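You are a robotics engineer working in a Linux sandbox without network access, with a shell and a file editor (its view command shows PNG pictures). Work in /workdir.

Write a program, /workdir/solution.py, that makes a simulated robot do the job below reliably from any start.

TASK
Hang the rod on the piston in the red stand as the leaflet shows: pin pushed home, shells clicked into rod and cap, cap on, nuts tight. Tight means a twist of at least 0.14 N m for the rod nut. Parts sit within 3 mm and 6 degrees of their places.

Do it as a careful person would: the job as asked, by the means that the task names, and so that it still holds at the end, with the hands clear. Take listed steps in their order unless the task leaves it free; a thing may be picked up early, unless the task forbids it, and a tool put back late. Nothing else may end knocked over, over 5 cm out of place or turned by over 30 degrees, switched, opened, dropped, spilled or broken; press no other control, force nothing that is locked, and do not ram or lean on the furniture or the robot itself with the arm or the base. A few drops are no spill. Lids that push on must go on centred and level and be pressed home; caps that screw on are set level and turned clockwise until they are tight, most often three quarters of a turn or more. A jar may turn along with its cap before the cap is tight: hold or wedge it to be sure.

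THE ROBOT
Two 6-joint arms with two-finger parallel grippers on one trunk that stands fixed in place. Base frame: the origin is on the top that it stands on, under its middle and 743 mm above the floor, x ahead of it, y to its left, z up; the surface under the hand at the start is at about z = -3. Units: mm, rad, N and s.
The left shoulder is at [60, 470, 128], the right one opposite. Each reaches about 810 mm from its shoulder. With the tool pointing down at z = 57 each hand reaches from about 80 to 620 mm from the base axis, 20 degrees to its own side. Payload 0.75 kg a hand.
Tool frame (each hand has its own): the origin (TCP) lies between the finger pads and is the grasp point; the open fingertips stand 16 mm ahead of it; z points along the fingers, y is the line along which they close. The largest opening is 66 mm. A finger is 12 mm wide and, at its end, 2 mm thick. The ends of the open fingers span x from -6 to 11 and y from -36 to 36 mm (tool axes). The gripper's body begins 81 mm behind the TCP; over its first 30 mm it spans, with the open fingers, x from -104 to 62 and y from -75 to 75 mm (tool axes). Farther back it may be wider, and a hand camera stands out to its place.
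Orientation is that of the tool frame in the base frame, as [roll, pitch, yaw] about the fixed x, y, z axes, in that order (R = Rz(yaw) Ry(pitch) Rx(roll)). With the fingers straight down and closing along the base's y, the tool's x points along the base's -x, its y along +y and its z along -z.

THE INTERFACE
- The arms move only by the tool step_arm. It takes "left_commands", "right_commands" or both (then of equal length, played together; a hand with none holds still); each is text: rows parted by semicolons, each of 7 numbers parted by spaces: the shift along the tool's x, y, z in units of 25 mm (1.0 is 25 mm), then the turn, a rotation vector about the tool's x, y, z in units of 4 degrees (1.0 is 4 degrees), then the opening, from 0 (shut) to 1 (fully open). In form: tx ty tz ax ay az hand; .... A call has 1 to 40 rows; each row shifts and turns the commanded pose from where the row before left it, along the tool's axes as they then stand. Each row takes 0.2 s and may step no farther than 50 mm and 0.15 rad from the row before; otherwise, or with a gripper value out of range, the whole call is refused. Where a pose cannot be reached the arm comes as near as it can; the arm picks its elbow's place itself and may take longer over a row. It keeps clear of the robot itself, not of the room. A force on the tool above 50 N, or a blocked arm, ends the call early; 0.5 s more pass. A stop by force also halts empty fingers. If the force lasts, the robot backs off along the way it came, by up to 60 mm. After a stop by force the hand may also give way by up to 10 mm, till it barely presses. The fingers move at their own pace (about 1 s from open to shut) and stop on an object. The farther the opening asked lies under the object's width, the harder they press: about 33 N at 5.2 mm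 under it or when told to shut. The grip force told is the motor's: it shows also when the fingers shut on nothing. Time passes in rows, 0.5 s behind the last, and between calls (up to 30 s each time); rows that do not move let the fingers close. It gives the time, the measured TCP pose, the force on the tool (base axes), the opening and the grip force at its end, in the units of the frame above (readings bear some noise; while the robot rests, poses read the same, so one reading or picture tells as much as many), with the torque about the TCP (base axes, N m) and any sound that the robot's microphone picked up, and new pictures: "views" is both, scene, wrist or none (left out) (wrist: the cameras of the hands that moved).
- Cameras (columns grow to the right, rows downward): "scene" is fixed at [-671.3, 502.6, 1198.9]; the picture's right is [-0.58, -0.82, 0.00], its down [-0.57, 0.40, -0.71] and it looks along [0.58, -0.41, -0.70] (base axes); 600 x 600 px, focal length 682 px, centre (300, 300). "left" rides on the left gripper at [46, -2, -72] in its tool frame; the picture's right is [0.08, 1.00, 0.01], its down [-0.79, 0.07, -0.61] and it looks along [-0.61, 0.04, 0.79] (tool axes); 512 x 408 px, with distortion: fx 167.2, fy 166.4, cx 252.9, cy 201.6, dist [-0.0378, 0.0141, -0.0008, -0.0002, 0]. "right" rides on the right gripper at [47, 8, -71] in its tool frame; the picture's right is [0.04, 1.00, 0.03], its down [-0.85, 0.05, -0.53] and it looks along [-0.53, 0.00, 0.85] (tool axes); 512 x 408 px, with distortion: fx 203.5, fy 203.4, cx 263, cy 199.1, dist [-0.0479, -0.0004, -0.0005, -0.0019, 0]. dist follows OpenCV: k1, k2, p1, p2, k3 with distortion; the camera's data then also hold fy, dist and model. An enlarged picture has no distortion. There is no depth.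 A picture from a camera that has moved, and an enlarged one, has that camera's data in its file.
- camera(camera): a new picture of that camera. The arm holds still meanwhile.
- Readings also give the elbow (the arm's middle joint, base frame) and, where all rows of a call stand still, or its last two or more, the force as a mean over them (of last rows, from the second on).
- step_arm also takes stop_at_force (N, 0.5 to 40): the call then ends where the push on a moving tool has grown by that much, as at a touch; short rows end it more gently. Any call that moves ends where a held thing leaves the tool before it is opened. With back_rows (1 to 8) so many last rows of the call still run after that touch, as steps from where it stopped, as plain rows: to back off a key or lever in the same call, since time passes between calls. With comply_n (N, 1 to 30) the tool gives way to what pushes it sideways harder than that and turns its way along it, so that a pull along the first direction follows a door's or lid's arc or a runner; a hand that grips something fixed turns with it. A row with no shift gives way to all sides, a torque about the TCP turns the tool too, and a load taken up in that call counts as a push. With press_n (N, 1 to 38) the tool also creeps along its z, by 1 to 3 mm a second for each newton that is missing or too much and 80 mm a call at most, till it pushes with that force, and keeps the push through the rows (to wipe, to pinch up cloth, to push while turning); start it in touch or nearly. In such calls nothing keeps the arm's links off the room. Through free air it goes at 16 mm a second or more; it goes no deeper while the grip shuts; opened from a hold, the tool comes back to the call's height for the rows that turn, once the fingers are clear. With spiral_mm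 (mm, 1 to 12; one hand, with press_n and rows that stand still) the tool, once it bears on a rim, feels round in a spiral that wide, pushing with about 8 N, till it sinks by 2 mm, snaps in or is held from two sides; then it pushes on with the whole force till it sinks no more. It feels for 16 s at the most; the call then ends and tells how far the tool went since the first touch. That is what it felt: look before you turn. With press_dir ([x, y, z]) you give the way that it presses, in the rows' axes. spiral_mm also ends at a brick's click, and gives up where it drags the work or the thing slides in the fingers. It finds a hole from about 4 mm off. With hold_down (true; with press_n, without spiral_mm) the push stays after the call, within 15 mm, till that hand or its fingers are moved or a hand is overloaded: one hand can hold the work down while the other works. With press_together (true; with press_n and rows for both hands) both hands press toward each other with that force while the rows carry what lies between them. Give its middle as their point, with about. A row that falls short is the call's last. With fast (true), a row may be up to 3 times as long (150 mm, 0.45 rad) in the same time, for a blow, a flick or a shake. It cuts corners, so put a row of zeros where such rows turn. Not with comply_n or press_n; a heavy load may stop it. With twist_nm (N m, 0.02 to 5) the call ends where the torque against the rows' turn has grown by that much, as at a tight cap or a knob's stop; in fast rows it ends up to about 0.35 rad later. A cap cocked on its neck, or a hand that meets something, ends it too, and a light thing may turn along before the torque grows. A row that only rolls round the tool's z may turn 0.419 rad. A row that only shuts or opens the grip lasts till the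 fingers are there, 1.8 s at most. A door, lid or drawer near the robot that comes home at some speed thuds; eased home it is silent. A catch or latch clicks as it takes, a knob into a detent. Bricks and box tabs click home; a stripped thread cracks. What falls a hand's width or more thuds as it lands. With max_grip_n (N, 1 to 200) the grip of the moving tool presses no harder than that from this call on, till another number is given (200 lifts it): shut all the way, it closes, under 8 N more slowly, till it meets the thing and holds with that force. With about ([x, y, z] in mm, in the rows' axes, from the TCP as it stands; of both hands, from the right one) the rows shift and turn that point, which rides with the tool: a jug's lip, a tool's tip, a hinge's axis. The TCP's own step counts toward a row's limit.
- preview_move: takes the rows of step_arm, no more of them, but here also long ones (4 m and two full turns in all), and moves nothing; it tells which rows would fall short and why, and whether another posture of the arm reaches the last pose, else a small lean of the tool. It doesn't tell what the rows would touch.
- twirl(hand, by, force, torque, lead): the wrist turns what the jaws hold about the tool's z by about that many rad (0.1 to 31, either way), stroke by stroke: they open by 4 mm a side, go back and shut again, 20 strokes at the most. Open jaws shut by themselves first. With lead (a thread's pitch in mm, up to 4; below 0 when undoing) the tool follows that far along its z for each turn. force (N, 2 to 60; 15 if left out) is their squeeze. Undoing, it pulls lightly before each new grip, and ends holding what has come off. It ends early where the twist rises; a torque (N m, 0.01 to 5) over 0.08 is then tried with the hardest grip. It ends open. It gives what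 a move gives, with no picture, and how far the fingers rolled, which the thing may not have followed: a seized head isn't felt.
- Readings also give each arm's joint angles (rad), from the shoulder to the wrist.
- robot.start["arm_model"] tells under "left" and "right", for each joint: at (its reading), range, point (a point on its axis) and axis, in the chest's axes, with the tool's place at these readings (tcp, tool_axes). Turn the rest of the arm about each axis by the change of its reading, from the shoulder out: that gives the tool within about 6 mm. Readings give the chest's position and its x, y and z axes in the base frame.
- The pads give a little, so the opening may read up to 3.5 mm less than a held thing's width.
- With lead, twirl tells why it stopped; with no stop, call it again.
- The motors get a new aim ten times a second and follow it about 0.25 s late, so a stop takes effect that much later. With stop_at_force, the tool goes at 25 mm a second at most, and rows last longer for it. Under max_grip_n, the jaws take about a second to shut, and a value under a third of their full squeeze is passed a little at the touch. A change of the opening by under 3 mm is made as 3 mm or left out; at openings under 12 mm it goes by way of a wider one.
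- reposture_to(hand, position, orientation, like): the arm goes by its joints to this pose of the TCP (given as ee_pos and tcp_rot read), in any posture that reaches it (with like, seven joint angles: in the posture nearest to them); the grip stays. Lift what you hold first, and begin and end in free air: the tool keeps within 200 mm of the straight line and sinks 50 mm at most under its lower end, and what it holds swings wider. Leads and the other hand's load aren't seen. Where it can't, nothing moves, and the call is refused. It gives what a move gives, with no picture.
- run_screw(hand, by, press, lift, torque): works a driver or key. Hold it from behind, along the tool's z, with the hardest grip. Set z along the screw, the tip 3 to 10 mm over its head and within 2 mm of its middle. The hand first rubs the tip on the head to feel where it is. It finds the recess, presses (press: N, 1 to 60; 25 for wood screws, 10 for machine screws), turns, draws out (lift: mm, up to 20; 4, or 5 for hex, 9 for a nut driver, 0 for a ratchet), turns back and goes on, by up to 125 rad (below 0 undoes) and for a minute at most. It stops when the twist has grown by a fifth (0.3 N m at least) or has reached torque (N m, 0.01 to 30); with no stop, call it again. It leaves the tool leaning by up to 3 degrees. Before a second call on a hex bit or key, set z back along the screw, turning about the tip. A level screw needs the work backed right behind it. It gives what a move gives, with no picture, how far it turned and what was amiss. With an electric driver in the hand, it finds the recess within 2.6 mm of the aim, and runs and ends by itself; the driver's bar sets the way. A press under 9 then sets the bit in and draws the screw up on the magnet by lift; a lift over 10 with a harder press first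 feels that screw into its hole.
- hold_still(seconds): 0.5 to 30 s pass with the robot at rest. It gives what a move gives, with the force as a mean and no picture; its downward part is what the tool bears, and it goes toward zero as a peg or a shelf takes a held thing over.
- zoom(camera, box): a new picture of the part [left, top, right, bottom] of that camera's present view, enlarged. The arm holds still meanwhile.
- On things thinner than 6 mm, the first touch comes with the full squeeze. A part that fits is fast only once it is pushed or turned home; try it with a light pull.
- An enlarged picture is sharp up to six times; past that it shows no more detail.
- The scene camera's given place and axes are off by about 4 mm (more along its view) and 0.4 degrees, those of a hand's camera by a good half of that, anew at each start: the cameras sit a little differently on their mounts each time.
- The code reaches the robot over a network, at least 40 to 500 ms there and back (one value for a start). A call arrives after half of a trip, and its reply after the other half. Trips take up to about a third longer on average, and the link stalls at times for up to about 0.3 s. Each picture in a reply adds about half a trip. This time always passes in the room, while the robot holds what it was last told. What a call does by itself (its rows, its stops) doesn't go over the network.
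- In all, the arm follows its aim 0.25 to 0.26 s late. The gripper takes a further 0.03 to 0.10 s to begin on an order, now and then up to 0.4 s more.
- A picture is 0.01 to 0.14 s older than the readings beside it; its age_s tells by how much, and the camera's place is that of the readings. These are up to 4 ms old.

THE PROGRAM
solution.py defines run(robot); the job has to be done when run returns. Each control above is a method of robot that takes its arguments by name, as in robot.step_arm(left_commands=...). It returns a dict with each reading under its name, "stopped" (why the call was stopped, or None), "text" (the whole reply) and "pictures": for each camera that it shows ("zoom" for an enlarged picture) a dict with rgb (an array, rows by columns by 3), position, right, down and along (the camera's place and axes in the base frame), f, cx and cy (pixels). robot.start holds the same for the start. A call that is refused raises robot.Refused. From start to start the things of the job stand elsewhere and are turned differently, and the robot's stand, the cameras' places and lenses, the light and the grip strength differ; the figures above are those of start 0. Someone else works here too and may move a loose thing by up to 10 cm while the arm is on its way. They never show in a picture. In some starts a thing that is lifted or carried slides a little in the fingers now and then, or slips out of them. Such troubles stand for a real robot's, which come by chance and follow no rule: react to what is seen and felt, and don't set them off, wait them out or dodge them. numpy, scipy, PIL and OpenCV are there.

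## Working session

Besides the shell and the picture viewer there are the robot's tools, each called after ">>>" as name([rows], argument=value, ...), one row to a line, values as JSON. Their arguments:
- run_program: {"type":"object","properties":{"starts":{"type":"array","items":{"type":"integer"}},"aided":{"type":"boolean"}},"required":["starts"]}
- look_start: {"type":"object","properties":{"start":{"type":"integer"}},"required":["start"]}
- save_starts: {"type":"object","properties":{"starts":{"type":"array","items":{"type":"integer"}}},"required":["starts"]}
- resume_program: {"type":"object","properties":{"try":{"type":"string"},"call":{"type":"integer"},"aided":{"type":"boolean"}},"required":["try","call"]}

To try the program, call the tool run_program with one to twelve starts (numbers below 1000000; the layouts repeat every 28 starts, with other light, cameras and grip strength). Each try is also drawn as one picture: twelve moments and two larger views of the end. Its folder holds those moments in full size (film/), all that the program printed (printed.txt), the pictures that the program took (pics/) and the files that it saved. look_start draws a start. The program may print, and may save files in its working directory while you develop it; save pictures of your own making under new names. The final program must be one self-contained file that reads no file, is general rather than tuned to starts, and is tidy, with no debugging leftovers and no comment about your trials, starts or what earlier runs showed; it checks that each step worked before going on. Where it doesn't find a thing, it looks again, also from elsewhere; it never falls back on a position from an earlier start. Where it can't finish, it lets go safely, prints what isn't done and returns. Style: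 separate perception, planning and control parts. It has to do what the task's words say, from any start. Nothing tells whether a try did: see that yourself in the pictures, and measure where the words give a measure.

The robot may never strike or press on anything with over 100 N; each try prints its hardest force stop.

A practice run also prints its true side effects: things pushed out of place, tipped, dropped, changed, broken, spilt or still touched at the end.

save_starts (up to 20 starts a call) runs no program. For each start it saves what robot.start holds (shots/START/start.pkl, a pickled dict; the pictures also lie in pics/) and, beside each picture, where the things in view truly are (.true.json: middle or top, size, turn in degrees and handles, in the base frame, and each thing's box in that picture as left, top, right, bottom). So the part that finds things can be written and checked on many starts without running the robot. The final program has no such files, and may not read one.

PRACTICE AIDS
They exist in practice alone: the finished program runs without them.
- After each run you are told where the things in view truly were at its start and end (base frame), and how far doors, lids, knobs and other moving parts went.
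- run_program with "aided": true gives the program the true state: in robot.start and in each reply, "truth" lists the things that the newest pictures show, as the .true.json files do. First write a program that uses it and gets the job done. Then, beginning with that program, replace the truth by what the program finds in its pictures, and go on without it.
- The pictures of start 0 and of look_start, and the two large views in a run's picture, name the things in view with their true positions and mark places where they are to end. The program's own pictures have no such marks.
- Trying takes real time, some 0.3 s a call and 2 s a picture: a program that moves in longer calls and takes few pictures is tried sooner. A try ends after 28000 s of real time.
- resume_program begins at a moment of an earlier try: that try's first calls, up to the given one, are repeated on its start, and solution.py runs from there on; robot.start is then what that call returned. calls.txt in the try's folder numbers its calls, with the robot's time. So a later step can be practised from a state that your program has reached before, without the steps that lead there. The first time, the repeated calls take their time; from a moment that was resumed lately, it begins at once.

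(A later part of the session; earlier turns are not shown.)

```bash
cd /workdir; cat src/34_handling.py src/35_nuts.py
```

```text
class Handler:
    """Picks parts up, passes them from hand to hand and lets them go."""

    def __init__(self, cell):
        self.cell, self.planner, self.scout = cell, Planner(cell), Scout(cell)

    def sight(self, arm, part, spread):
        """Measures a part's pose as this hand sees it."""
        return measure(part, self.cell.pictures(part.corners(), arm), part.T, spread, 0.6).seen_by(0)

    def close_on(self, arm, part, T, grasp):
        """Shuts the fingers on a part at pose T. Returns the pose into which they have pushed it."""
        tool = T @ grasp.T
        arm.slide(backed(tool, 4), 6)
        arm.settle(backed(tool, 3), tolerance=0.7)
        if part.name == 'nut':
            arm.settle(tool, tolerance=0.4)
        else:
            arm.push(tool, tool[:3, 2], 2.)
        arm.set_fingers(0)
        part.lost = not arm.feels(grasp) and arm.width < grasp.width
        require(arm.feels(grasp), f'the fingers did not close well on the {part.name}')
        off = untwist(shift(-TIP) @ inv(arm.pose()) @ tool @ shift(TIP)) * [1, 0, 1, 0, 1, 0]
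        arm.grasp = grasp
        return arm.pose() @ shift(TIP) @ twist(off) @ shift(-TIP) @ inv(grasp.T)

    def approach(self, part, move):
        """Brings the open fingers close to a part, looking at it on the way."""
        arm = move.arm
        self.cell.travel(arm, move.q)
        arm.set_fingers(move.grasp.width + 2 * Planner.GAP)
        self.cell.take_bearings(arm)
        part.found(self.sight(arm, part, lying_spread(part.T, 3, 6 / part.extent)))
        arm.slide(backed(part.T @ move.grasp.T, 32))
        part.found(self.sight(arm, part, lying_spread(part.T, 1, 2 / part.extent)))

    def pick(self, part, move):
        arm = move.arm
        self.approach(part, move)
        arm.carry(part, self.close_on(arm, part, part.T, move.grasp))
        arm.slide(raised(arm.pose(), Planner.STANDOFF - 10), 6)

    def hand_over(self, part, give, receive):
        giver, taker = give.arm, receive.arm
        self.cell.travel(giver, give.q)
        taker.set_fingers(receive.grasp.width + 2 * Planner.GAP)
        self.cell.travel(taker, receive.q)
        for arm in (giver, taker):
            self.cell.take_bearings(arm)
        T = self.sight(taker, part, np.repeat([3, 0.06], 3))
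        giver.carry(part, T)
        taker.slide(backed(T @ receive.grasp.T, 25))
        T = self.sight(taker, part, np.repeat([1, 0.02], 3))
        taker.carry(part, self.close_on(taker, part, T, receive.grasp))
        self.let_go(giver, Planner.STANDOFF)

    def reach_for(self, poses, way, width, touching):
        """Takes a hand to where it can press in one of some (cost, tool pose). Returns the arm and its way's ends."""
        plan = self.planner.poke(poses, way, width, touching)
        require(plan, f'no hand can get at the {touching[0].name}')
        _, arm, _, path, q = plan[0]
        arm.set_fingers(width)
        self.cell.travel(arm, q)
        self.cell.take_bearings(arm)
        return (arm, *path)

    def let_go(self, arm, distance=35, gap_=Planner.GAP):
        """Opens the fingers a little and draws them back."""
        self.cell.things()
        arm.carry(None)
        arm.relax()
        if arm.opening == 0:
            arm.set_fingers(arm.width + 2 * gap_)
        arm.slide(backed(arm.pose(), distance), 6)

    def acquire(self, part, plan):
        """Carries out a plan up to where its last move begins. Returns that move."""
        if not self.cell.holder(part):
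            self.pick(part, plan[0])
        if len(plan) > 2:
            self.hand_over(part, *plan[1:3])
        move = plan[-1]
        self.cell.travel(move.arm, move.q)
        self.cell.take_bearings(move.arm)
        require(move.arm.feels(move.grasp), f'the {part.name} has shifted in the fingers')
        return move

    def relocate(self, part, plan):
        """Lays a part down somewhere else."""
        move = self.acquire(part, plan)
        arm, T = move.arm, move.path[-1]
        arm.hover(raised(T, 10), part.shape.middle, EZ)
        arm.feed(raised(T, -2), part.shape.middle, -EZ, 2)
        self.let_go(arm, Planner.STANDOFF)

    def arrange(self, part, cost_onward):
        """Lays a part down anew for as long as that makes it easier to go on."""
        for _ in range(4):
            cost = cost_onward()
            if cost < Planner.FAIR:
                return
            cost_anew, plan = self.planner.detour(part, cost_onward)
            if cost_anew + 2 >= cost:
                return
            self.relocate(part, plan)

    def fetch(self, part, goal):
        """Brings a part to where its way in begins. Returns the move that puts it in."""
        plan = self.planner.delivery(part, goal)
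        if total(plan) > Planner.FAIR:
            self.arrange(part, lambda: total(self.planner.delivery(part, goal)))
            plan = self.planner.delivery(part, goal)
        require(plan, f'no hand can bring the {part.name} to its place')
        return self.acquire(part, plan)

    def put_away(self, arm):
        """Lays down what a hand holds."""
        part = arm.held
        plan = self.planner.detour(part, lambda: 0)[1]
        require(plan, f'there is no place to lay the {part.name} down')
        self.relocate(part, plan)

    def get_clear(self, arm):
        """After trouble: notes whether a hand still holds its part, and draws it back from what it was at."""
        arm.relax()
        if arm.held:
            self.cell.things()
            arm.held.lost = arm.width < 0.3 * min(arm.grasp.width, 10)
            if arm.held.lost:
                arm.carry(None)
        while arm.held and arm.trail:
            arm.slide(arm.trail.pop(), 5)
        if not arm.held and self.cell.space(arm).clearance(arm.q) < 10:
            self.let_go(arm)
class NutRunner:
    """Runs the nuts down their studs with the fingers and tightens them."""

    STEP = 0.06  # rad by which a nut is turned between two readings of the twist
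    FELT, TIGHT, ENOUGH = 0.12, 0.23, 0.29  # N m as read, of which some 0.06 are the wrist's own friction
    GAP = 4.5  # mm between each open finger and the nut; wider fingers would meet the cap

    def __init__(self, hands):
        self.hands, self.cell, self.kit = hands, hands.cell, hands.cell.kit

    def look(self, arm, nut):
        """Measures the rod, and a nut on it. Returns the nut's pose as this hand sees it."""
        rod = self.kit.rod
        views = self.cell.pictures(apply(nut.T, corners((-35, -35, -55), (35, 35, 25))), arm)
        ground = measure(rod, views, rod.T, (0.5, 0.5, 0.2, 0.02, 0.02, 0.06), 1., (0, 0, 0))
        rod.found(ground.T)
        stud = self.kit.stud(np.sign(nut.seat[1, 3]), nut.seat[2, 3] / self.kit.size)
        guess = rod.T @ stud @ turn(2, np.arctan2(nut.seat[1, 0], nut.seat[0, 0]))
        fit = measure(nut, ground.views, guess, (1, 1, 1, 0.01, 0.01, 0.3), 0.15)
        nut.found(fit.T, rod)
        return fit.seen_by(0)

    def height(self, nut):
        """How far a nut stands above the cap."""
        return nut.seat[2, 3] - (ROD_LENGTH + LUG_HEIGHT) * self.kit.size

    def circle(self, arm, T):
        """Joint readings, a step apart, that turn a gripped nut from pose T on for as long as the arm can."""
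        space, hold = self.cell.space(arm, [self.kit.rod, self.kit.cap]), inv(T) @ arm.pose()
        path = [arm.q]
        while len(path) * self.STEP < 5.6:
            q = arm.cal.reading(screwed(T, len(path) * self.STEP) @ hold, np.sign(arm.q[4]))
            if q is None or norm(q - path[-1]) > 0.3 or space.clearance(q) < 0:
                break
            path.append(q)
        return path[1:]

    def turn(self, arm, path, rest):
        """Follows a path, bearing lightly on the nut. Returns the twist against the hand at its end."""
        arm.send([command + arm.give(q, -4 * EZ, TIP) for q, command in zip(path, arm.commands(path))], rest)
        return -np.dot(self.cell.link.readings[arm.hand + '_wrist_torque'], arm.kin.fk(arm.q)[:3, 2])

    def stroke(self, arm, nut, T):
        """Turns a nut that is gripped at pose T and lets it go. Returns the greatest twist."""
        rod, width = self.kit.rod, arm.width
        T = frame(rod.T[:3, 2], T[:3, 1], T[:3, 3])
        arm.carry(None)
        nut.found(T, rod)
        hold, path = inv(arm.pose()) @ T, self.circle(arm, T)
        free = (self.height(nut) - 1) / PITCH * 2 * np.pi / self.STEP
        done, felt, peak = 0, 0., 0.
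        while done < len(path) and peak < self.ENOUGH and (arm.width < width + 0.6 or peak < self.FELT):
            ahead = 1 if felt > self.FELT else int(np.clip(free - done, 4, 24))
            felt = self.turn(arm, path[done:done + ahead][::-2][::-1], 4 if ahead == 1 else 0)
            done, peak = done + ahead, max(peak, felt)
            require(arm.width > width - 3, 'the nut has left the fingers')
        nut.found(arm.pose() @ hold, rod)
        self.hands.let_go(arm, 18, self.GAP)
        return peak

    def tighten(self, nut):
        """Turns a nut, stroke by stroke, until it bears on the cap and resists."""
        cell, arms = self.cell, self.cell.arms
        for _ in range(24):
            cell.things()
            plan = self.hands.planner.stroke(arms, nut, [self.kit.rod, self.kit.cap])
            require(plan, 'no hand can turn the nut')
            _, arm, grasp, path, q = plan[0]
            arm.set_fingers(grasp.width + 2 * self.GAP)
            cell.travel(arm, q)
            if len(arms) > 1:
                arms = [arm]
                cell.take_bearings(arm)
                cell.face(cell.other(arm), [nut, self.kit.rod], nut.middle(), avoid=[T @ grasp.T for T in path[::2]])
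            nut.found(path[0], self.kit.rod)
            T = self.look(arm, nut)
            if arm.cal.reading(T @ grasp.T, np.sign(q[4])) is None:
                T = T @ turn(2, -np.pi / 3)
            if self.stroke(arm, nut, self.hands.close_on(arm, nut, T, grasp)) > self.TIGHT:
                self.look(arm, nut)
                return require(self.height(nut) < 1.5, 'the nut jams above the cap')
        raise Failed('the nut does not come tight')
```

```bash
cd /workdir; cat src/36_job.py
```

```text
class Job:
    """The leaflet's steps."""

    TRIES = 9
    PIN_FORCE, SHELL_FORCE = 19, 43  # N at the most
    # How far a base may have moved since it was last seen: shifts and turns.
    PLAY = {'stand': (0.1, 0.1, 0.1, 0.001, 0.001, 0.001), 'rod': (0.3, 0.3, 0.2, 0.01, 0.01, 0.02),
            'cap': (1.5, 1.5, 0.5, 0.01, 0.01, 0.03)}

    def __init__(self, robot):
        self.cell = Cell(robot)
        self.kit, self.hands = self.cell.kit, Handler(self.cell)
        self.planner, self.scout, self.runner = self.hands.planner, self.hands.scout, NutRunner(self.hands)

    def steps(self):
        """What has to come about, in order, and the call that does it."""
        kit = self.kit
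        return [('parts found', self.take_stock),
                ('rod in the piston', self.hang_rod),
                ('pin started', self.start_pin),
                ('pin pushed home', self.drive_pin),
                ('shell clicked into the rod', lambda: self.fit_shell(0, kit.rod, kit.big_end())),
                ('shell clicked into the cap', lambda: self.fit_shell(1, kit.cap, np.eye(4))),
                ('cap on', self.put_cap),
                ('first nut on', lambda: self.start_nut(0)),
                ('second nut on', lambda: self.start_nut(1)),
                *[(f'{which} nut {state}', lambda index=index: self.tighten_nut(index))
                  for state in ('run down', 'tight') for index, which in enumerate(('first', 'second'))],
                ('rod set straight', self.straighten),
                ('pin checked', self.check_pin)]

    def attempt(self, step):
        """Carries out a step. After trouble the hands get clear, and it is begun anew."""
        self.cell.link.clicked = False
        for count in range(1, self.TRIES + 1):
            try:
                return step()
            except Failed as trouble:
                print(f'Trouble: {trouble}.')
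                self.recover(put_away=count % 3 == 0)
        raise Failed('a step keeps failing')

    def recover(self, put_away):
        for arm in sorted(self.cell.arms, key=lambda arm: bool(arm.held)):
            arm.shunned.append(arm.q)
            with contextlib.suppress(Failed):
                self.hands.get_clear(arm)
                if arm.held and put_away:
                    self.hands.put_away(arm)

    def withdraw(self):
        """Takes both hands well clear of the work."""
        for arm in self.cell.arms * 2:
            with contextlib.suppress(Failed):
                self.cell.travel(arm, arm.home)

    def take_stock(self):
        """Finds the parts, then measures the stand and the kit's size from three sides."""
        cell, stand, views = self.cell, self.kit.stand, []
        self.scout.take_stock()
        for arm in cell.arms:
            if cell.face(arm, [stand], stand.middle(), 220, 0.8):
                views.append(cell.picture(arm, stand.corners()))
        views.append(cell.picture(None, stand.corners()))
        for doubt in (3, 0.5):
            fit = measure(stand, views, stand.T, doubt * np.array([1, 1, 0.5, 0.001, 0.001, 0.01, 0.005]), 0.5)
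            stand.found(fit.T @ shift(stand.shape.middle * (1 - fit.size)))
            self.kit.resize(self.kit.size * fit.size)
        self.scout.find_circlip()

    def present(self, part, goal, point):
        """Brings a part to where its way in begins, with the other hand looking on at a point.

        Returns the arm, and that way as seen from the part's base.
        """
        move, base = self.hands.fetch(part, goal), goal.bases[0]
        self.cell.face(self.cell.other(move.arm), [part, base], point, avoid=move.path @ move.grasp.T)
        return move.arm, inv(base.T) @ move.path

    def measure_base(self, base, points, arm=None):
        """Takes views of some points of a base, and sets them right on it."""
        views = self.cell.pictures(apply(base.T, points), arm)
        fit = measure(base, views, base.T, self.PLAY[base.name], 1., (0, 0, 0))
        base.found(fit.T)
        return fit.views

    def align(self, arm, base, points, doubt):
        """Measures how the held part stands to the base that it goes into."""
        part, views = arm.held, self.measure_base(base, points, arm)
        spread = doubt * np.repeat([1, min(part.extent / 2400, 0.025)], 3)
        arm.carry(part, measure(part, views, part.T, spread, 0.15, apply(inv(arm.hold), TIP)).T)

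    def insert(self, arm, base, points, T, nose, stroke, force, short=5, guided=False):
        """Lines the held part up a stroke away from pose T in its base's frame, and pushes it there.

        If it stays so many mm short, it has caught: it is drawn back and lined up anew.
        """
        for _ in range(4):
            arm.hover(shift(-stroke) @ base.T @ T, nose, unit(stroke))
            self.align(arm, base, points, 0.7)
            arm.hover(shift(-stroke) @ base.T @ T, nose, unit(stroke))
            if arm.feed(base.T @ T, nose, unit(stroke), force, guided) < short:
                return
            arm.relax()
            arm.slide(arm.trail.pop(), 5)
        raise Failed(f'the {arm.held.name} catches on the {base.name}')

    def inspect(self, part, base, points, spread=(1, 1, 1, 0.03, 0.03, 0.03)):
        """Measures how a part that has been let go sits on its base."""
        part.found(part.T, base)
        views = self.measure_base(base, points)
        part.found(measure(part, views, base.T @ part.seat, spread, 0.15, (0, 0, 0)).T, base)

    def sits(self, part, T, length, angle):
        """Whether a part is out of the hands and within so many mm and degrees of pose T."""
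        self.cell.things()
        limits = np.r_[np.broadcast_to(length, 3), np.broadcast_to(angle, 3) * DEG]
        return not self.cell.holder(part) and bool(np.all(np.abs(part.offset(T)) < limits))

    def hang_rod(self):
        kit, k = self.kit, self.kit.size
        rod, stand, nose = kit.rod, kit.stand, np.zeros(3)
        whole, lower = corners((-40, -60, 40), (40, 60, 270)), corners((-35, -40, 35), (35, 40, 200))
        self.scout.make_sure(stand)
        self.scout.make_sure(rod, kit.bore())
        if not self.sits(rod, kit.bore(), 1.5, 4):
            arm, way = self.present(rod, from_above(kit.bore(), 95 * k, [stand]), apply(kit.bore(), 50 * EZ))
            self.align(arm, stand, whole, 2)
            self.insert(arm, stand, whole, raised(way[-1], 35 * k), nose, -49 * k * EZ, 4)
            self.insert(arm, stand, lower, raised(way[-1], -2.5), nose, -34.5 * k * EZ, 8)
            self.hands.let_go(arm, 90)
            self.inspect(rod, stand, lower)
        require(self.sits(rod, kit.bore(), 1.5, 4), "the rod's eye is not in line with the piston's bore")

    def pin_goal(self, tilt):
        """The pin's way until it has passed half the rod's eye. Where room is short it starts with its tail up."""
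        kit = self.kit
        stages = [(-4, 1), (6, 1), (8, 0.65), (10, 0.3), (12, 0), (30, 0)] if tilt else [(-4, 0), (12, 0), (30, 0)]
        return Goal([kit.bore() @ shift([(depth - BOSS_FACE) * kit.size, 0, -2.5 * tilt * share]) @ turn(1, tilt * share)
                     @ shift(-PIN_HALF * kit.size * EX) for depth, share in stages], [kit.stand, kit.rod])

    def pin_is_started(self):
        return self.sits(self.kit.pin, self.kit.bore(), (52 * self.kit.size, 3, 3), 10)

    def pin_shortfall(self):
        """Measures how many mm the pin has yet to go."""
        pin, stand = self.kit.pin, self.kit.stand
        pin.found(self.kit.bore() @ shift(pin.offset(self.kit.bore())[0] * EX))
        tail = pin.offset(stand.T)[0] - PIN_HALF * pin.size
        self.inspect(pin, stand, corners((tail - 10, -35, 12), (0, 35, 70)), (2.5, 0.3, 0.3, 0.001, 0.01, 0.01))
        return -pin.offset(self.kit.bore())[0]

    def start_pin(self):
        kit = self.kit
        pin, stand, scene = kit.pin, kit.stand, corners((-100, -30, 17), (10, 30, 67))
        self.scout.make_sure(stand)
        goal = self.pin_goal(0)
        tail = np.pad(apply(goal.path[0], pin.outline), ((0, 0), (0, 1)))
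        if block_distances(np.array(self.cell.blocks([pin, stand])), tail).min() < 1:
            goal = self.pin_goal(14 * DEG)
        self.scout.make_sure(pin, goal.path[-1], kit.bore())
        if not self.pin_is_started():
            arm, way = self.present(pin, goal, apply(kit.bore(), -40 * EX))
            inward, nose = stand.T[:3, 0], PIN_HALF * kit.size * way[-1][0, :3]
            self.align(arm, stand, scene, 2)
            self.insert(arm, stand, scene, way[1], nose, (way[1][0, 3] - way[0][0, 3] - 2) * inward, self.PIN_FORCE, 3, True)
            for T in way[2:]:
                arm.feed(stand.T @ T, nose, inward, self.PIN_FORCE, guided=True)
            self.hands.let_go(arm)
            self.pin_shortfall()
        require(self.pin_is_started(), 'the pin is not in the bore')

    def drive_pin(self):
        """Pushes on the rim of the pin's end with the shut fingers' corner, until the circlip stops it."""
        self.start_pin()
        kit, k = self.kit, self.kit.size
        pin, stand, bore = kit.pin, kit.stand, kit.bore()
        inward = bore[:3, 0]
        poses = [(abs(lean - 45) / 20 + abs(roll) / 100, bore @ shift(-PIN_HALF * k * EX) @ turn(0, roll * DEG)
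                  @ frame(leaning(1, -lean), side * EY, -7 * k * EZ) @ shift(-TIP + 5 * side * EX))
                 for roll in range(-75, 76, 15) for side in (1, -1) for lean in np.array([22, 30, 40, 50]) + 5 * side]
        arm, start, end = self.hands.reach_for(poses, (pin.offset(bore)[0] - 4) * inward, 0, [pin, stand])
        arm.slide(start, 5)
        arm.settle(start, loose=inward)
        arm.push(shift(-1.5 * inward) @ end, inward, self.PIN_FORCE)
        missing = arm.push(shift(2 * inward) @ end, inward, min(arm.effort + 3, self.PIN_FORCE)) - 2
        pin.found(shift(-max(missing, 0) * inward) @ bore)
        arm.relax()
        arm.slide(backed(start, 15))
        require(self.pin_shortfall() < 1.5, 'the pin does not go home')

    def check_pin(self):
        end = apply(self.kit.bore(), -PIN_HALF * self.kit.size * EX)
        arms = sorted(self.cell.arms, key=lambda arm: norm(arm.pose()[:3, 3] - end))
        any(self.cell.face(arm, [self.kit.pin, self.kit.stand], end) for arm in arms)
        if self.kit.pin.lost or self.pin_shortfall() > 1.5:
            self.drive_pin()

    def choose(self, parts, index, goals):
        """Of two like parts, gives each to the goal that it can reach more easily."""
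        if index == 0 and not any(part.lost or part.base or self.cell.holder(part) for part in parts):
            parts[:] = min(itertools.permutations(parts), key=lambda order: sum(
                min(total(self.planner.delivery(*pair)), 2 * Planner.FAIR) for pair in zip(order, goals)))
        self.scout.make_sure(parts[index], goals[index].path[-1])
        return parts[index]

    def shell_goals(self):
        kit = self.kit
        return [from_above(kit.rod.T @ kit.big_end(), 62, [kit.rod]), from_above(kit.cap.T, 40, [kit.cap])]

    def shell_cost(self):
        """How hard it is to set a shell into the cap where that lies."""
        return self.planner.put_cost(self.kit.shells[1], self.shell_goals()[1]) if self.kit.cap.T[2, 2] > 0.95 else np.inf

    def fit_shell(self, index, base, seat):
        kit, link = self.kit, self.cell.link
        scene = apply(seat, corners((-15, -40, -35), (15, 40, 33)))
        for part in (kit.rod, kit.cap):
            self.scout.make_sure(part)
        if base is kit.cap and not self.cell.holder(kit.shells[1]):
            self.hands.arrange(base, self.shell_cost)
        shell = self.choose(kit.shells, index, self.shell_goals())

        def sits(length, angle):
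            return self.sits(shell, base.T @ seat, *((2.5, 7) if link.clicked else (length, angle)))

        if not sits((10, 4, 6), (50, 20, 20)):
            self.lay_shell(shell, self.shell_goals()[index], scene)
        shell.found(shell.T, base)
        for remedy, limits in ((self.centre_shell, ((1.8, 4, 6), (50, 6, 6))), (self.level_shell, (6, (4, 9, 9)))):
            if not sits(*limits):
                remedy(shell, base.T @ seat)
                self.inspect(shell, base, scene, (1, 1, 1, 0.08, 0.03, 0.03))
        require(sits((1.8, 2, 3), 6), f'the shell lies askew in the {base.name}')
        if not link.clicked:
            self.press_shell(shell, base.T @ seat)
            self.inspect(shell, base, scene, (0.5, 0.5, 0.5, 0.02, 0.005, 0.005))
        require(sits((2.5, 2.5, 0.4), 6), f'the shell has not clicked into the {base.name}')

    def lay_shell(self, shell, goal, scene):
        """Lowers a shell as far as the fingertips can go, and lets it sink into its seat."""
        base, radius = goal.bases[0], SHELL_RADIUS * shell.size
        arm, way = self.present(shell, goal, goal.path[-1][:3, 3])
        self.cell.link.clicked = False
        self.align(arm, base, np.vstack([scene, way[0][:3, 3]]), 2)
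        _, y, z = apply(inv(arm.hold), TIP + np.outer(np.linspace(-5, 5, 11), EX)).T
        height = max(np.max(-z - np.sqrt(np.maximum(radius ** 2 - y ** 2, 0))), 0) + 0.5
        self.insert(arm, base, scene, raised(way[-1], height), -radius * EZ, (height - 20) * EZ, 3, 3)
        self.hands.let_go(arm, 60)
        shell.found(base.T @ way[-1])
        self.inspect(shell, base, scene, (1, 1, 1, 0.08, 0.03, 0.03))

    def centre_shell(self, shell, T):
        """Brings a shell between the faces of its seat, which has pose T, by shutting the fingers on those."""
        poses = [(abs(lean) / 10, T @ frame(leaning(0, lean), side * EX, -26 * shell.size * EZ) @ shift(-TIP))
                 for side in (1, -1) for lean in (0, 20, -20)]
        arm, _, end = self.hands.reach_for(poses, 40 * EZ, 50, [shell.base])
        arm.slide(end, 5)
        arm.settle(end)
        arm.set_fingers(18 * shell.size)
        arm.set_fingers(35)
        arm.slide(backed(arm.pose(), 60))
        shell.found(T @ turn(0, shell.offset(T)[3]))

    def level_shell(self, shell, T):
        """Pushes a shell's raised end down until it is flush with its seat, which has pose T."""
        roll = shell.offset(T)[3]
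        flush = np.sign(roll) * (10.9 * np.cos(roll) + 11.4) * shell.size * EY
        poses = [(abs(lean) / 5, T @ frame(leaning(1, lean), side * EX, flush) @ shift(-TIP))
                 for side in (1, -1) for lean in (0, 8, -8)]
        arm, _, end = self.hands.reach_for(poses, 35 * EZ, 13 * shell.size, [shell.base])
        above = raised(end, 4 + 22 * abs(np.sin(roll)))
        arm.slide(above, 5)
        arm.settle(above)
        arm.push(end, -EZ, 6)
        arm.relax()
        arm.slide(raised(arm.pose(), 45))
        shell.found(T)

    def press_shell(self, shell, T):
        poses = [(abs(lean) / 10, T @ frame(leaning(0, lean), side * EX, leaning(0, lean) * 20.1 * shell.size) @ shift(-TIP))
                 for side in (1, -1) for lean in (0, 10, -10)]
        arm, _, end = self.hands.reach_for(poses, 30 * EZ, 6, [shell.base])
        arm.slide(raised(end, 5), 5)
        arm.settle(raised(end, 5))
        arm.push(raised(end, -4), -EZ, self.SHELL_FORCE, guided=True,
                 done=lambda: self.cell.link.clicked or arm.force > self.SHELL_FORCE)
        arm.relax()
        arm.slide(backed(arm.pose(), 60))

    def put_cap(self):
        kit = self.kit
        cap, rod, nose = kit.cap, kit.rod, np.zeros(3)
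        seat, studs = kit.big_end() @ turn(0, np.pi), (STUD_TOP - ROD_LENGTH) * kit.size
        scene = apply(kit.big_end(), corners((-15, -42, -25), (15, 42, 70)))
        self.scout.make_sure(rod)
        self.scout.make_sure(cap, rod.T @ seat)
        if not self.sits(cap, rod.T @ seat, 1.5, 4):
            arm, way = self.present(cap, from_above(rod.T @ seat, studs + 10, [rod]), apply(rod.T @ seat, -studs * EZ))
            self.align(arm, rod, scene, 2)
            self.insert(arm, rod, scene, raised(way[-1], -2.5), nose, -(studs + 4.5) * EZ, 10)
            self.hands.let_go(arm, 50)
            self.inspect(cap, rod, scene)
        require(self.sits(cap, rod.T @ seat, 1.5, 4), 'the cap does not sit on the rod')
        cap.found(cap.T, rod)

    def nut_goal(self, side):
        """A nut's way onto its stud, with as much of a first turn as a hand can give it there."""
        kit = self.kit
        top = kit.rod.T @ kit.stud(side)
        goals = [Goal([raised(top, 10), *(screwed(top, angle) for angle in np.linspace(0, spin, 4))], [kit.rod, kit.cap])
                 for spin in (2.1, 0.5)]
        return goals[int(self.planner.put_cost(kit.nuts[0], goals[0]) > Planner.FAIR)]

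    def start_nut(self, index):
        """Sets a nut on its stud and gives it the first turn."""
        kit, rod, nose = self.kit, self.kit.rod, np.zeros(3)
        self.scout.make_sure(rod)
        goals, thread = [self.nut_goal(side) for side in (-1, 1)], kit.stud(2 * index - 1, STUD_TOP - 5)
        nut = self.choose(kit.nuts, index, goals)
        if not self.sits(nut, rod.T @ thread, (3, 3, 7), (15, 15, 180)):
            arm, way = self.present(nut, goals[index], goals[index].path[1][:3, 3])
            scene = apply(way[1], corners((-25, -25, -43), (25, 25, 24)))
            self.align(arm, rod, scene, 2)
            self.insert(arm, rod, scene, raised(way[1], -5), nose, -7 * EZ, 6, 6)
            self.align(arm, rod, scene, 0.7)
            self.cell.things()
            require(norm(nut.offset(rod.T @ way[1])[:2]) < 1.1, 'the nut does not go onto its stud')
            self.runner.stroke(arm, nut, arm.pose() @ arm.hold)
            self.runner.look(arm, nut)
        require(self.sits(nut, rod.T @ thread, (3, 3, 7), (15, 15, 180)), 'the nut is not on its stud')
        nut.found(nut.T, rod)

    def tighten_nut(self, index):
        self.start_nut(index)
        self.runner.tighten(self.kit.nuts[index])

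    def straighten(self):
        """Turns the rod and the piston back, as tightening the nuts has turned them in the stand."""
        rod, bore = self.kit.rod, self.kit.bore()
        self.scout.make_sure(rod)
        if not self.sits(rod, bore, 3, (4, 4, 2.5)):
            plan = self.planner.best_take(rod, fitting_grasps(rod))
            require(plan, 'no hand can reach the rod')
            arm = plan[0].arm
            self.hands.approach(rod, plan[0])
            rod.found(self.hands.close_on(arm, rod, rod.T, plan[0].grasp))
            hold = inv(arm.pose()) @ rod.T
            T = bore @ turn(2, -rod.offset(bore)[5]) @ inv(bore) @ arm.pose()
            arm.slide(T, 3)
            arm.settle(T)
            rod.found(arm.pose() @ hold)
            self.hands.let_go(arm, 90)
            self.inspect(rod, self.kit.stand, corners((-35, -40, 35), (35, 40, 200)))
        require(self.sits(rod, bore, 3, (4, 4, 2.5)), 'the rod does not stand straight')


def run(robot):
    job = Job(robot)
    steps = job.steps()
    try:
        job.cell.calibrate()
        while steps:
            job.attempt(steps[0][1])
            steps.pop(0)
    except Failed as trouble:
        job.recover(put_away=True)
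        print(f"Gave up, as {trouble}. Not done: {', '.join(name for name, _ in steps)}.")
    job.withdraw()
```

```bash
cd /workdir; cat src/13_parts.py src/14_search.py src/23_grasps.py
```

```text
# Measures of a kit of size 1. Each part's x runs along the pin; z points from the piston to the nuts.
BORE_HEIGHT, BOSS_FACE = 41.9, 30.9
ROD_LENGTH, STUD_OFFSET, STUD_TOP = 124.5, 30.35, 157.6
PIN_HALF, PIN_RADIUS = 29.9, 9.45
SHELL_RADIUS, LUG_HEIGHT, CAP_HEIGHT = 22.8, 23.6, 30.7
NUT_HEIGHT, PITCH = 12.1, 1.25
PLATE_HEIGHT, PIN_REST_HEIGHT = 12., 21.5


def both_sides(solids):
    return [solid for side in (-1, 1) for solid in solids(side)]


def stand_solids():
    """The stand with the piston, from the bench up."""
    jaw = [(49.8, 91.7), (49.8, 109.5), (16.7, 109.5), (13.7, 106.5), (13.7, 97.6)]
    return [Prism(2, (1.4, 10.55), oblong(-54.7, 54.7, -74.6, 74.6)),
            Prism(2, (11.3, 22.8), arc(46.3), arc(38.9))] + both_sides(lambda s: [
                Prism(0, (11.7 * s, BOSS_FACE * s), mirrored([(20.85, 27.2), (20.85, 51.7), (11.05, 58.35)]),
                      arc(10.75, centre=(0, BORE_HEIGHT))),
                Prism(2, (27.2, 65.7), arc(37.9, 37.5 * s, 142.5 * s) + arc(33.7, 142.5 * s, 37.5 * s)),
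                Prism(0, (-12, 12), [(s * y, z) for y, z in jaw]),
                Prism(2, (11.3, 109.5), oblong(-11.8, 11.8, 49.9 * s, 61.65 * s)),
                *[Prism(2, (13.4, 17.7), hexagon(5.05, (x, 63.7 * s))) for x in (-43.8, 43.8)]])


def circlip_solids():
    """The opening in the circlip, in the stand's frame. The pin goes in along +x and stops there."""
    return [Prism(0, (BOSS_FACE + 1.2, BOSS_FACE + 1.35), arc(7.55, centre=(0, BORE_HEIGHT)))]


def rod_solids():
    """The rod, from the middle of its small end."""
    big_end = [(13.7, 90.8), (22.8, 96.3), (37.9, 108.5), (37.9, ROD_LENGTH)] + arc(22.85, 0, -90, (0, ROD_LENGTH))
    return [Prism(0, (-11.05, 11.05), arc(13.05), arc(10.6)),
            Prism(0, (-10.4, 10.4), mirrored(big_end)),
            Prism(0, (-3, 3), mirrored([(7.05, 11), (10.7, 90.8)]))] + both_sides(lambda s: [
                Prism(0, (-8.95, 8.95), [(7.05 * s, 11), (10 * s, 9), (13.7 * s, 90.8), (10.7 * s, 90.8)]),
                Prism(2, (ROD_LENGTH, 142.5), arc(3.8, centre=(0, STUD_OFFSET * s))),
                Prism(2, (142.5, 156.6), arc(3.8, centre=(0, STUD_OFFSET * s)))])


def pin_solids(height=0.):
    outside, chamfer, inside = (arc(radius, centre=(0, height)) for radius in (PIN_RADIUS, 8.47, 5.3))
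    return [Prism(0, (-28.95, 28.95), outside), Prism(0, (-PIN_HALF, PIN_HALF), chamfer, inside)]


def shell_solids():
    """A shell, from the middle of its circle, open toward +z."""
    return [Prism(0, (-9.5, 9.5), arc(SHELL_RADIUS, 0, -180) + arc(20.7, -180, 0))]


def cap_solids():
    """The cap, placed like a shell."""
    ring = mirrored([(11.1, -CAP_HEIGHT), (22.9, -20.5)] + arc(22.85, 0, -90))
    return [Prism(0, (-10.45, 10.45), ring)] + both_sides(lambda s: [
        Prism(2, (-LUG_HEIGHT, 0), mirrored([(10.35, 22.9 * s), (10.35, 35 * s), (6.9, 37.75 * s)]),
              arc(4.2, centre=(0, STUD_OFFSET * s)))])


def nut_solids():
    """A nut, from the underside of its flange. The fingers find it narrowest along x."""
    return [Prism(2, (0, 1.5), arc(7.55), arc(4.1)), Prism(2, (1.5, NUT_HEIGHT), arc(6.9)[::4], arc(4.1))]


def box_solid(low, high):
    return Hull(corners(low, high))


def leaflet_solids():
    """The leaning sheet and its foot, from the middle of their common edge; the reader looks along +x."""
    return [Hull([(x + d, y, z) for x, z in ((0, 0), (147, 260)) for d in (0, 2) for y in (-206, 206)]),
            box_solid((0, -206, 0), (189, 206, 1))]


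def tray_solids():
    return [box_solid((-19.9, -48.2, 0), (19.9, 48.2, 2.7))] + both_sides(lambda s: [
        box_solid((-11.6, 24.2 * s, 2.7), (11.6, 38 * s, 13.1)), box_solid((-11.6, 38.8 * s, 2.7), (11.6, 45.6 * s, 18.8))])


def cradle_solids():
    return [box_solid((-12, -80, 0), (12, 80, 2.7))] + both_sides(lambda s: [
        Prism(0, (-6, 6), np.add(mirrored([(24.7, 2.7), (24.7, 27), (21.7, 27), (0, 5.1)]), (42.4 * s, 0)))])


def pin_rest_solids():
    return [box_solid((-35, -18, 0), (35, 18, 2.7))] + both_sides(lambda s: [
        Prism(0, (18 * s, 26 * s), mirrored([(11, 2.7), (11, 16.2), (8, 16.2), (0, 8.2)]))])


def finger_solid(side, width=0., margin=0.):
    """The front of a finger in the tool's frame."""
    outline = [(-1.6 - margin, 15.35 + margin, -0.15, 1.5), (8.5 + margin, 15.35 + margin, -0.15, 1.5),
               (17 + margin, -28, 4.45, 21), (-17.9 - margin, -28, 4.45, 21)]
    return Hull([(x, side * (width / 2 + y), z) for x, z, inner, outer in outline
                 for y in (inner - margin / 2, outer + margin)])


TIP = np.array([3.45, 0, 15.35])
FINGERS = {side: Shape(finger_solid(side, margin=0.8),
                       Hull([(x, side * y, z) for x, z in ((-19, -28), (19, -28), (29, -44), (29, -75), (-28, -75),
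                                                           (-28, -50)) for y in (4.5, 27)])) for side in (-1, 1)}
PALM = Shape(box_solid((-20, -77, -102), (20, 77, -73)), box_solid((-116, -23, -140), (13, 23, -94)),
             box_solid((-35, -35, -220), (35, 35, -133)))
HAND_CAMERA = Shape(box_solid((-10, -10, -20), (10, 30, -1)))
LINK = Shape(box_solid((-32, -32, -30), (32, 32, 330)))
ARM_BASE = Shape(box_solid((-200, -100, -20), (100, 100, 60)))
MAST = Shape(Prism(2, (0, 500), arc(18)))
MAST_POSE = frame([-156, 0, 470], EY, [0, 0, 100])
MAST_FOOT = Shape(Prism(2, (0, 1), arc(55.3)), Prism(2, (1, 45), arc(50)), box_solid((-34, -34, 45), (34, 34, 64.5)),
                  Prism(2, (64.5, 85), arc(32)), box_solid((-22, -22, 91), (22, 22, 101.5)))


class Part:
    """A thing on the bench and where it was last known to be."""

    def __init__(self, name, solids, weight=0., balance=(0, 0, 0), twins=(), rests=()):
        self.name, self.solids = name, solids
        self.twins = [np.eye(4), *twins]  # turns after which it looks the same
        self.rests = list(rests) or [np.eye(4)]  # the ways in which it can lie, the most usual first
        self.unit_load = weight, np.array(balance, float)
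        self.T, self.base, self.seat = None, None, None
        self.lost = True  # it has to be looked for before it can be used
        self.resize(1.)

    def resize(self, size):
        self.size, self.shape = size, Shape(*self.solids, size=size)
        self.weight, self.balance = self.unit_load[0] * size ** 3, self.unit_load[1] * size
        self.extent, points = norm(self.shape.high - self.shape.low), self.shape.edges[:, 0]
        self.outline = points[np.unique(np.round(points / 9), axis=0, return_index=True)[1]]

    def corners(self):
        return apply(self.T, self.shape.corners)

    def middle(self):
        return apply(self.T, self.shape.middle)

    def lying(self, rest, height=0.):
        """Its pose when it lies in one of its ways, with its middle over the origin."""
        x, y, _ = apply(rest, self.shape.middle)
        return shift([-x, -y, height - apply(rest, self.shape.corners)[:, 2].min()]) @ rest

    def ways(self, count=None):
        """Its poses in the most usual ways to lie, on the bench and on a plate or a rest."""
        return [self.lying(rest, height) for rest in self.rests[:count] for height in (0, PLATE_HEIGHT * self.size)]

    def offset(self, T):
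        """Its shift and turn from pose T, in the axes of that pose."""
        return min((untwist(inv(T) @ self.T @ twin) for twin in self.twins), key=lambda x: norm(x[3:]))

    def found(self, T, base=None):
        """Notes its pose, and the part with which it moves from now on, if any."""
        self.T, self.lost, self.base, self.seat = T, False, base, base and inv(base.T) @ T


def lying_spread(T, length, angle):
    """The doubt in a pose, along its own axes, for a thing that can only have slid over the bench."""
    upright = np.abs(T[2, :3]) > 0.7
    return np.r_[np.where(upright, 0.5, length), np.where(upright, angle, 0.02)]


def merit(part, fit):
    """How far a fit can be believed. Many things have the edges of a shell, so its lining has to be copper, too."""
    if part.name != 'shell':
        return fit.score
    lining, copper = part.size * np.array([(x, *point) for x in (-6, 0, 6) for point in arc(20.3, -165, -15)]), []
    for view in fit.views:
        points = apply(fit.T, lining[~part.shape.blocks(lining, apply(inv(fit.T), view.T[:3, 3]))])
        pixels = view.project(points[~view.hidden(points, part.shape)]).round().astype(int)
        copper += [view.rgb[row, column, 0] > 1.5 * view.rgb[row, column, 2] for column, row in pixels[view.holds(pixels)]]
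    return fit.score * (0.8 if sum(copper) >= 0.2 * len(copper) - 1 else 0.4)


def measure(part, views, T, spread, slack, pivot=None):
    """Fits a part near pose T, or farther off if that suits it clearly better. A part that does not show is lost."""
    fit = Fit(part.shape, views, T, spread, slack, pivot)
    for factor in (2, 4):
        if fit.score < SURE:
            wider = Fit(part.shape, views, T, factor * np.array(spread), slack, pivot)
            wider = Fit(part.shape, views, wider.T, spread, slack, pivot)
            fit = wider if wider.score > fit.score + 0.03 else fit
    if merit(part, fit) < CLEAR:
        part.lost = True
        raise Failed(f'the {part.name} is not where it should be')
    return fit


class Kit:
    """The parts of the job. They all come in one size."""

    def __init__(self):
        half_turn = [turn(2, np.pi)]
        upright, flat, overturned = (turn(1, angle * DEG) for angle in (0, 90, 180))
        self.size = 1.
        self.leaflet = Part('leaflet', leaflet_solids())
        self.tray = Part('tray', tray_solids(), twins=half_turn)
        self.cradle = Part('cradle', cradle_solids(), twins=half_turn)
        self.pin_rest = Part('pin rest', pin_rest_solids(), twins=half_turn)
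        self.stand = Part('stand', stand_solids(), twins=half_turn)
        self.rod = Part('rod', rod_solids(), 3.5, (0, 0, 78), half_turn, [flat])
        self.pin = Part('pin', pin_solids(), 0.9, rests=[upright, flat],
                        twins=[turn(2, i * np.pi) @ turn(0, i // 2 * 15 * DEG) for i in range(1, 48)])
        self.cap = Part('cap', cap_solids(), 1.6, (0, 0, -17), half_turn, [upright, flat, overturned])
        self.shells = [Part('shell', shell_solids(), 0.2, (0, 0, -14), half_turn, [upright, flat, overturned])
                       for _ in range(2)]
        self.nuts = [Part('nut', nut_solids(), 0.1, (0, 0, 6), [turn(2, i * np.pi / 3) for i in range(1, 6)],
                          [upright, flat, overturned]) for _ in range(2)]
        self.fixed = [self.stand, self.tray, self.cradle, self.pin_rest]
        self.loose = [self.rod, self.pin, self.cap, *self.shells, *self.nuts]

    def resize(self, size):
        self.size = size
        for part in self.fixed + self.loose:
            part.resize(size)

    def bore(self):
        return self.stand.T @ shift(EZ * BORE_HEIGHT * self.size)

    def big_end(self):
        """The big end's middle in the rod's frame."""
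        return shift(EZ * ROD_LENGTH * self.size)

    def stud(self, side, height=STUD_TOP):
        """A place on a stud in the rod's frame."""
        return shift(np.array([0, side * STUD_OFFSET, height]) * self.size)
class Search:
    """Combs the bench for a part, by the level edges on which several views agree."""

    CELL, LAYER, SECTORS = 2, 3, 12  # mm a cell, mm between heights, directions of edges

    def __init__(self, bench, views):
        self.bench, self.views, self.layers = bench, views, {}
        self.size = tuple(n // self.CELL for n in bench.SIZE)
        self.fields = [self.field(view) for view in views]

    def cells(self, points):
        return (np.asarray(points)[..., :2] - self.bench.CORNER + 0.5) / self.CELL - 0.5

    def points(self, cells):
        return self.bench.points((np.asarray(cells) + 0.5) * self.CELL - 0.5)

    def field(self, view):
        """A view from above: its edges as doubled-angle vectors times its weight, and that weight."""
        image = blur(self.bench.flatten(view, np.sqrt(view.rgb + np.float32(10))), 0.7)
        gx, gy = cv2.Sobel(image, -1, 1, 0), cv2.Sobel(image, -1, 0, 1)
        field = cv2.resize(np.dstack([(gx * gx - gy * gy).sum(2), 2 * (gx * gy).sum(2)]), self.size)
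        weight = cv2.erode(cv2.resize(self.bench.sharpness(view), self.size), np.ones((3, 3)))
        coarse = cv2.resize(weight, None, fx=0.2, fy=0.2) > 0
        coarse[coarse] = ~view.hidden(self.points(np.argwhere(coarse)[:, ::-1] * 5 + 2) + 10 * EZ)
        weight *= cv2.resize(coarse.astype(np.float32), self.size)
        usual = np.percentile(norm(field[weight > 0]), 80) if weight.any() else 1
        return np.dstack([field * (weight / (norm(field) + np.float32(usual)))[..., None], weight])

    def layer(self, index):
        """For each direction, how surely there is an edge in each cell at one height."""
        if index not in self.layers:
            total = 0
            for view, field in zip(self.views, self.fields):
                share = index * self.LAYER / (view.T[2, 3] - self.bench.z)
                shrink = np.column_stack([np.eye(2) * (1 - share), self.cells(view.T[:3, 3]) * share])
                total = total + cv2.warpAffine(field, shrink, self.size)
            mean = total[..., :2] / (total[..., 2:] + np.float32(0.1))
            turns = np.arange(self.SECTORS, dtype=np.float32) * np.float32(2 * np.pi / self.SECTORS)
            maps = [np.maximum(mean[..., 0] * np.cos(a) + mean[..., 1] * np.sin(a) - 0.3 * norm(mean), 0) for a in turns]
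            self.layers[index] = [cv2.convertScaleAbs(m + cv2.dilate(m, None), alpha=180) for m in maps]
        return self.layers[index]

    def stencil(self, shape, T):
        """Level edge points, with their directions, that show from above when a body has pose T."""
        shown = []
        for x, y in hexagon(200):
            eye = apply(inv(T), (x, y, 500))
            edges = shape.facing(eye)
            shown.append(edges[~shape.blocks(edges[:, 0], eye), :2])
        edges = np.concatenate(shown)
        points, tangents = apply(T, edges[:, 0]), edges[:, 1] @ T[:3, :3].T
        level = np.flatnonzero((np.abs(tangents[:, 2]) < 0.8) & (points[:, 2] < 66))
        chosen = np.random.default_rng(0).choice(level, 120)
        return points[chosen], np.arctan2(tangents[chosen, 1], tangents[chosen, 0])

    def sweep(self, part, rest, window):
        """For each cell of a window, the best likeness to a part lying there, and the turn that gives it."""
        points, headings = self.stencil(part.shape, rest)
        radius = norm(points[:, :2]).max()
        repeats = sum((rest @ twin @ inv(rest))[2, 2] > 0.99 for twin in part.twins)
        low, high = window
        best, turns = np.zeros((2, *(high - low)[::-1]), np.float32)
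        for angle in np.linspace(0, 2 * np.pi / repeats, int(1.5 * radius / repeats) + 1, endpoint=False):
            offsets = np.round(points @ rot(2, angle).T / [self.CELL, self.CELL, self.LAYER]).astype(int)
            sectors = np.round((headings + angle + np.pi / 2) / np.pi * self.SECTORS).astype(int) % self.SECTORS
            likeness = np.zeros(best.shape, np.uint16)
            for offset, sector in zip(offsets, sectors):
                (x0, y0), (x1, y1) = np.maximum(low + offset[:2], 0), np.minimum(high + offset[:2], self.size)
                x, y = low + offset[:2]
                likeness[y0 - y:y1 - y, x0 - x:x1 - x] += self.layer(offset[2])[sector][y0:y1, x0:x1]
            turns[likeness > best] = angle
            best = np.maximum(best, likeness)
        return best / 255 / len(points), turns

    def taken(self, bodies, height):
        """The cells in which some bodies, given as (shape, pose), reach through a height."""
        mask = np.zeros(self.size[::-1], np.uint8)
        for shape, T in bodies:
            for low, high in shape.boxes:
                points = apply(T, corners(low - 2, high + 2))
                if points[:, 2].min() < self.bench.z + height < points[:, 2].max():
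                    cv2.fillConvexPoly(mask, cv2.convexHull(np.round(self.cells(points)).astype(np.int32)), 1)
        return mask > 0

    def guesses(self, part, rests, bodies, near, reach, count):
        """The likeliest (likeness, pose) of a part within reach of a place."""
        window = np.clip(self.cells(np.add(near[:2], [[-reach], [reach]])), [[0, 0], [9, 9]],
                         np.subtract(self.size, [[9], [0]])).astype(int)
        (x0, y0), (x1, y1) = window
        found, covered = [], 0
        if part.extent > 400:
            covered = cv2.resize(grow(grow(self.bench.bare, -25), 50).astype(np.uint8), self.size)
        for rest in rests:
            likeness, turns = self.sweep(part, rest, window)
            barred = self.taken(bodies, apply(rest, part.shape.middle)[2]) | (covered > 0)
            if apply(rest, part.shape.corners)[:, 2].min() > 1:
                barred |= ~self.taken(bodies, 6)
            likeness[barred[y0:y1, x0:x1]] = 0
            for _ in range(count):
                _, peak, _, cell = cv2.minMaxLoc(likeness)
                found.append((peak, pose(rot(2, turns[cell[::-1]]), self.points(window[0] + cell)) @ rest))
                cv2.circle(likeness, cell, int(4 + part.extent / 12), 0, -1)
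        return sorted(found, key=lambda guess: -guess[0])[:count]

    def best_views(self, part, T, count):
        """The views that show most of a part at pose T."""
        column, row = np.clip(self.cells(apply(T, part.outline)), 0, np.subtract(self.size, 1)).astype(int).T
        weights = np.array([field[row, column, 2].mean() for field in self.fields])
        return [self.views[i] for i in np.argsort(-weights)[:count] if weights[i] > 0]

    def candidates(self, part, rests, bodies, near=(0, 0), reach=2000, count=8, growth=1e-5):
        """Fits of a part that lies in one of some ways beside other bodies, the likeliest first.

        growth is the doubt in its size.
        """
        rated = []
        for likeness, T in self.guesses(part, rests, bodies, near, reach, count):
            spread = np.r_[np.maximum(lying_spread(T, 2.5, 0.06), np.repeat([1, 0], 3)), growth]
            fit = Fit(part.shape, self.best_views(part, T, 5 + int(part.extent / 100)), T, spread, 0.5)
            rated.append((likeness + merit(part, fit), fit))
        return [fit for _, fit in sorted(rated, key=lambda pair: -pair[0])]
Grasp = namedtuple('Grasp', 'T width cost')  # the tool's pose in the part's frame


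def pinches(part, point, approach, closing, width, cost=0.):
    """The two grasps that put the fingertips at a point of a part, given for size 1."""
    return [Grasp(frame(approach, side * closing, np.array(point) * part.size) @ shift(-TIP), width * part.size, cost)
            for side in (1, -1)]


def all_round(part, grasps):
    """The grasps, on every side on which the part is the same."""
    return [grasp._replace(T=twin @ grasp.T) for grasp in grasps for twin in part.twins]


def leaning(axis, degrees):
    """Straight down, but turned about an axis."""
    return rot(axis, degrees * DEG) @ -EZ


def fitting_grasps(part):
    """Grasps with which a part can be put in its place."""
    if part.name == 'rod':
        groups = [pinches(part, (0, 0, 94), leaning(0, lean), EX, 20.8, lean / 40) for lean in (0, 15, 30)]
    elif part.name == 'pin':
        groups = [pinches(part, 4 * leaning(1, -lean) - 9 * EX, leaning(1, -lean), EY, 2 * PIN_RADIUS, lean / 60)
                  for lean in (0, 10, 20, 30)]
    elif part.name == 'shell':
        groups = [pinches(part, (0, 20.5, -7.5), leaning(0, lean), EX, 19, abs(lean) / 20) for lean in (0, 20, -20, 40)]
        groups += [pinches(part, 22.7 * leaning(0, lean), leaning(0, lean), EX, 19, 7 + lean / 10) for lean in (0, 20)]
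    elif part.name == 'cap':
        groups = [pinches(part, -24 * EZ, -leaning(0, lean), EX, 20.9, lean / 30) for lean in (0, 20)]
    else:
        groups = [pinches(part, 5.2 * EZ, leaning(0, lean), EX, 12.3, lean / 3) for lean in (0, 6, 12)]
    return sum(groups, [])


def lifting_grasps(part):
    """Further grasps, good for passing a part to the other hand or for putting it down anew."""
    if part.name == 'rod':
        groups = [pinches(part, (-3, 0, 72), leaning(1, 90 + lean), EY, 25.7, abs(lean) / 30) for lean in (0, 20, -15)]
    elif part.name == 'pin':
        groups = [pinches(part, 4 * leaning(1, lean) + 9 * EX, leaning(1, lean), EY, 2 * PIN_RADIUS, cost)
                  for lean, cost in ((15, 0), (30, 0), (45, 1))]
    elif part.name == 'shell':
        groups = [pinches(part, (x, 0, z), leaning(1, lean), EY, 2 * SHELL_RADIUS, 1.)
                  for lean, x, z in ((0, 0, -7), (45, -3.5, -6), (90, -6, -3), (135, -2, -5.5))]
        groups += [pinches(part, (-2, 0, -21.75), -EX, EZ, 2.6, 2.), pinches(part, (0, 21.5, -4), -EZ, EY, 2.4, 3.)]
    elif part.name == 'cap':
        groups = [pinches(part, (0, 27, -17), leaning(0, lean), EX, 20.7, abs(lean) / 60) for lean in (0, -20, -40, 20)]
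        groups += [pinches(part, (-5, 30 * side, -11.8), -EX, EZ, LUG_HEIGHT, 1.) for side in (1, -1)]
    else:
        groups = [pinches(part, 6.5 * EZ + 2.5 * leaning(1, lean), leaning(1, lean), EY, 14.6, 2.) for lean in (45, 90, 135)]
        groups += [pinches(part, 4.5 * EZ, leaning(0, lean), EX, 12.3, lean / 30) for lean in (25, 45)]
    return sum(groups, [])


def backed(T, distance):
    """A tool pose drawn back along the fingers."""
    return T @ shift(-distance * EZ)


def raised(T, height):
    return shift(height * EZ) @ T


def screwed(T, angle):
    """A nut's pose after a clockwise turn on its thread."""
    return T @ pose(rot(2, -angle), -angle / (2 * np.pi) * PITCH * EZ)
```

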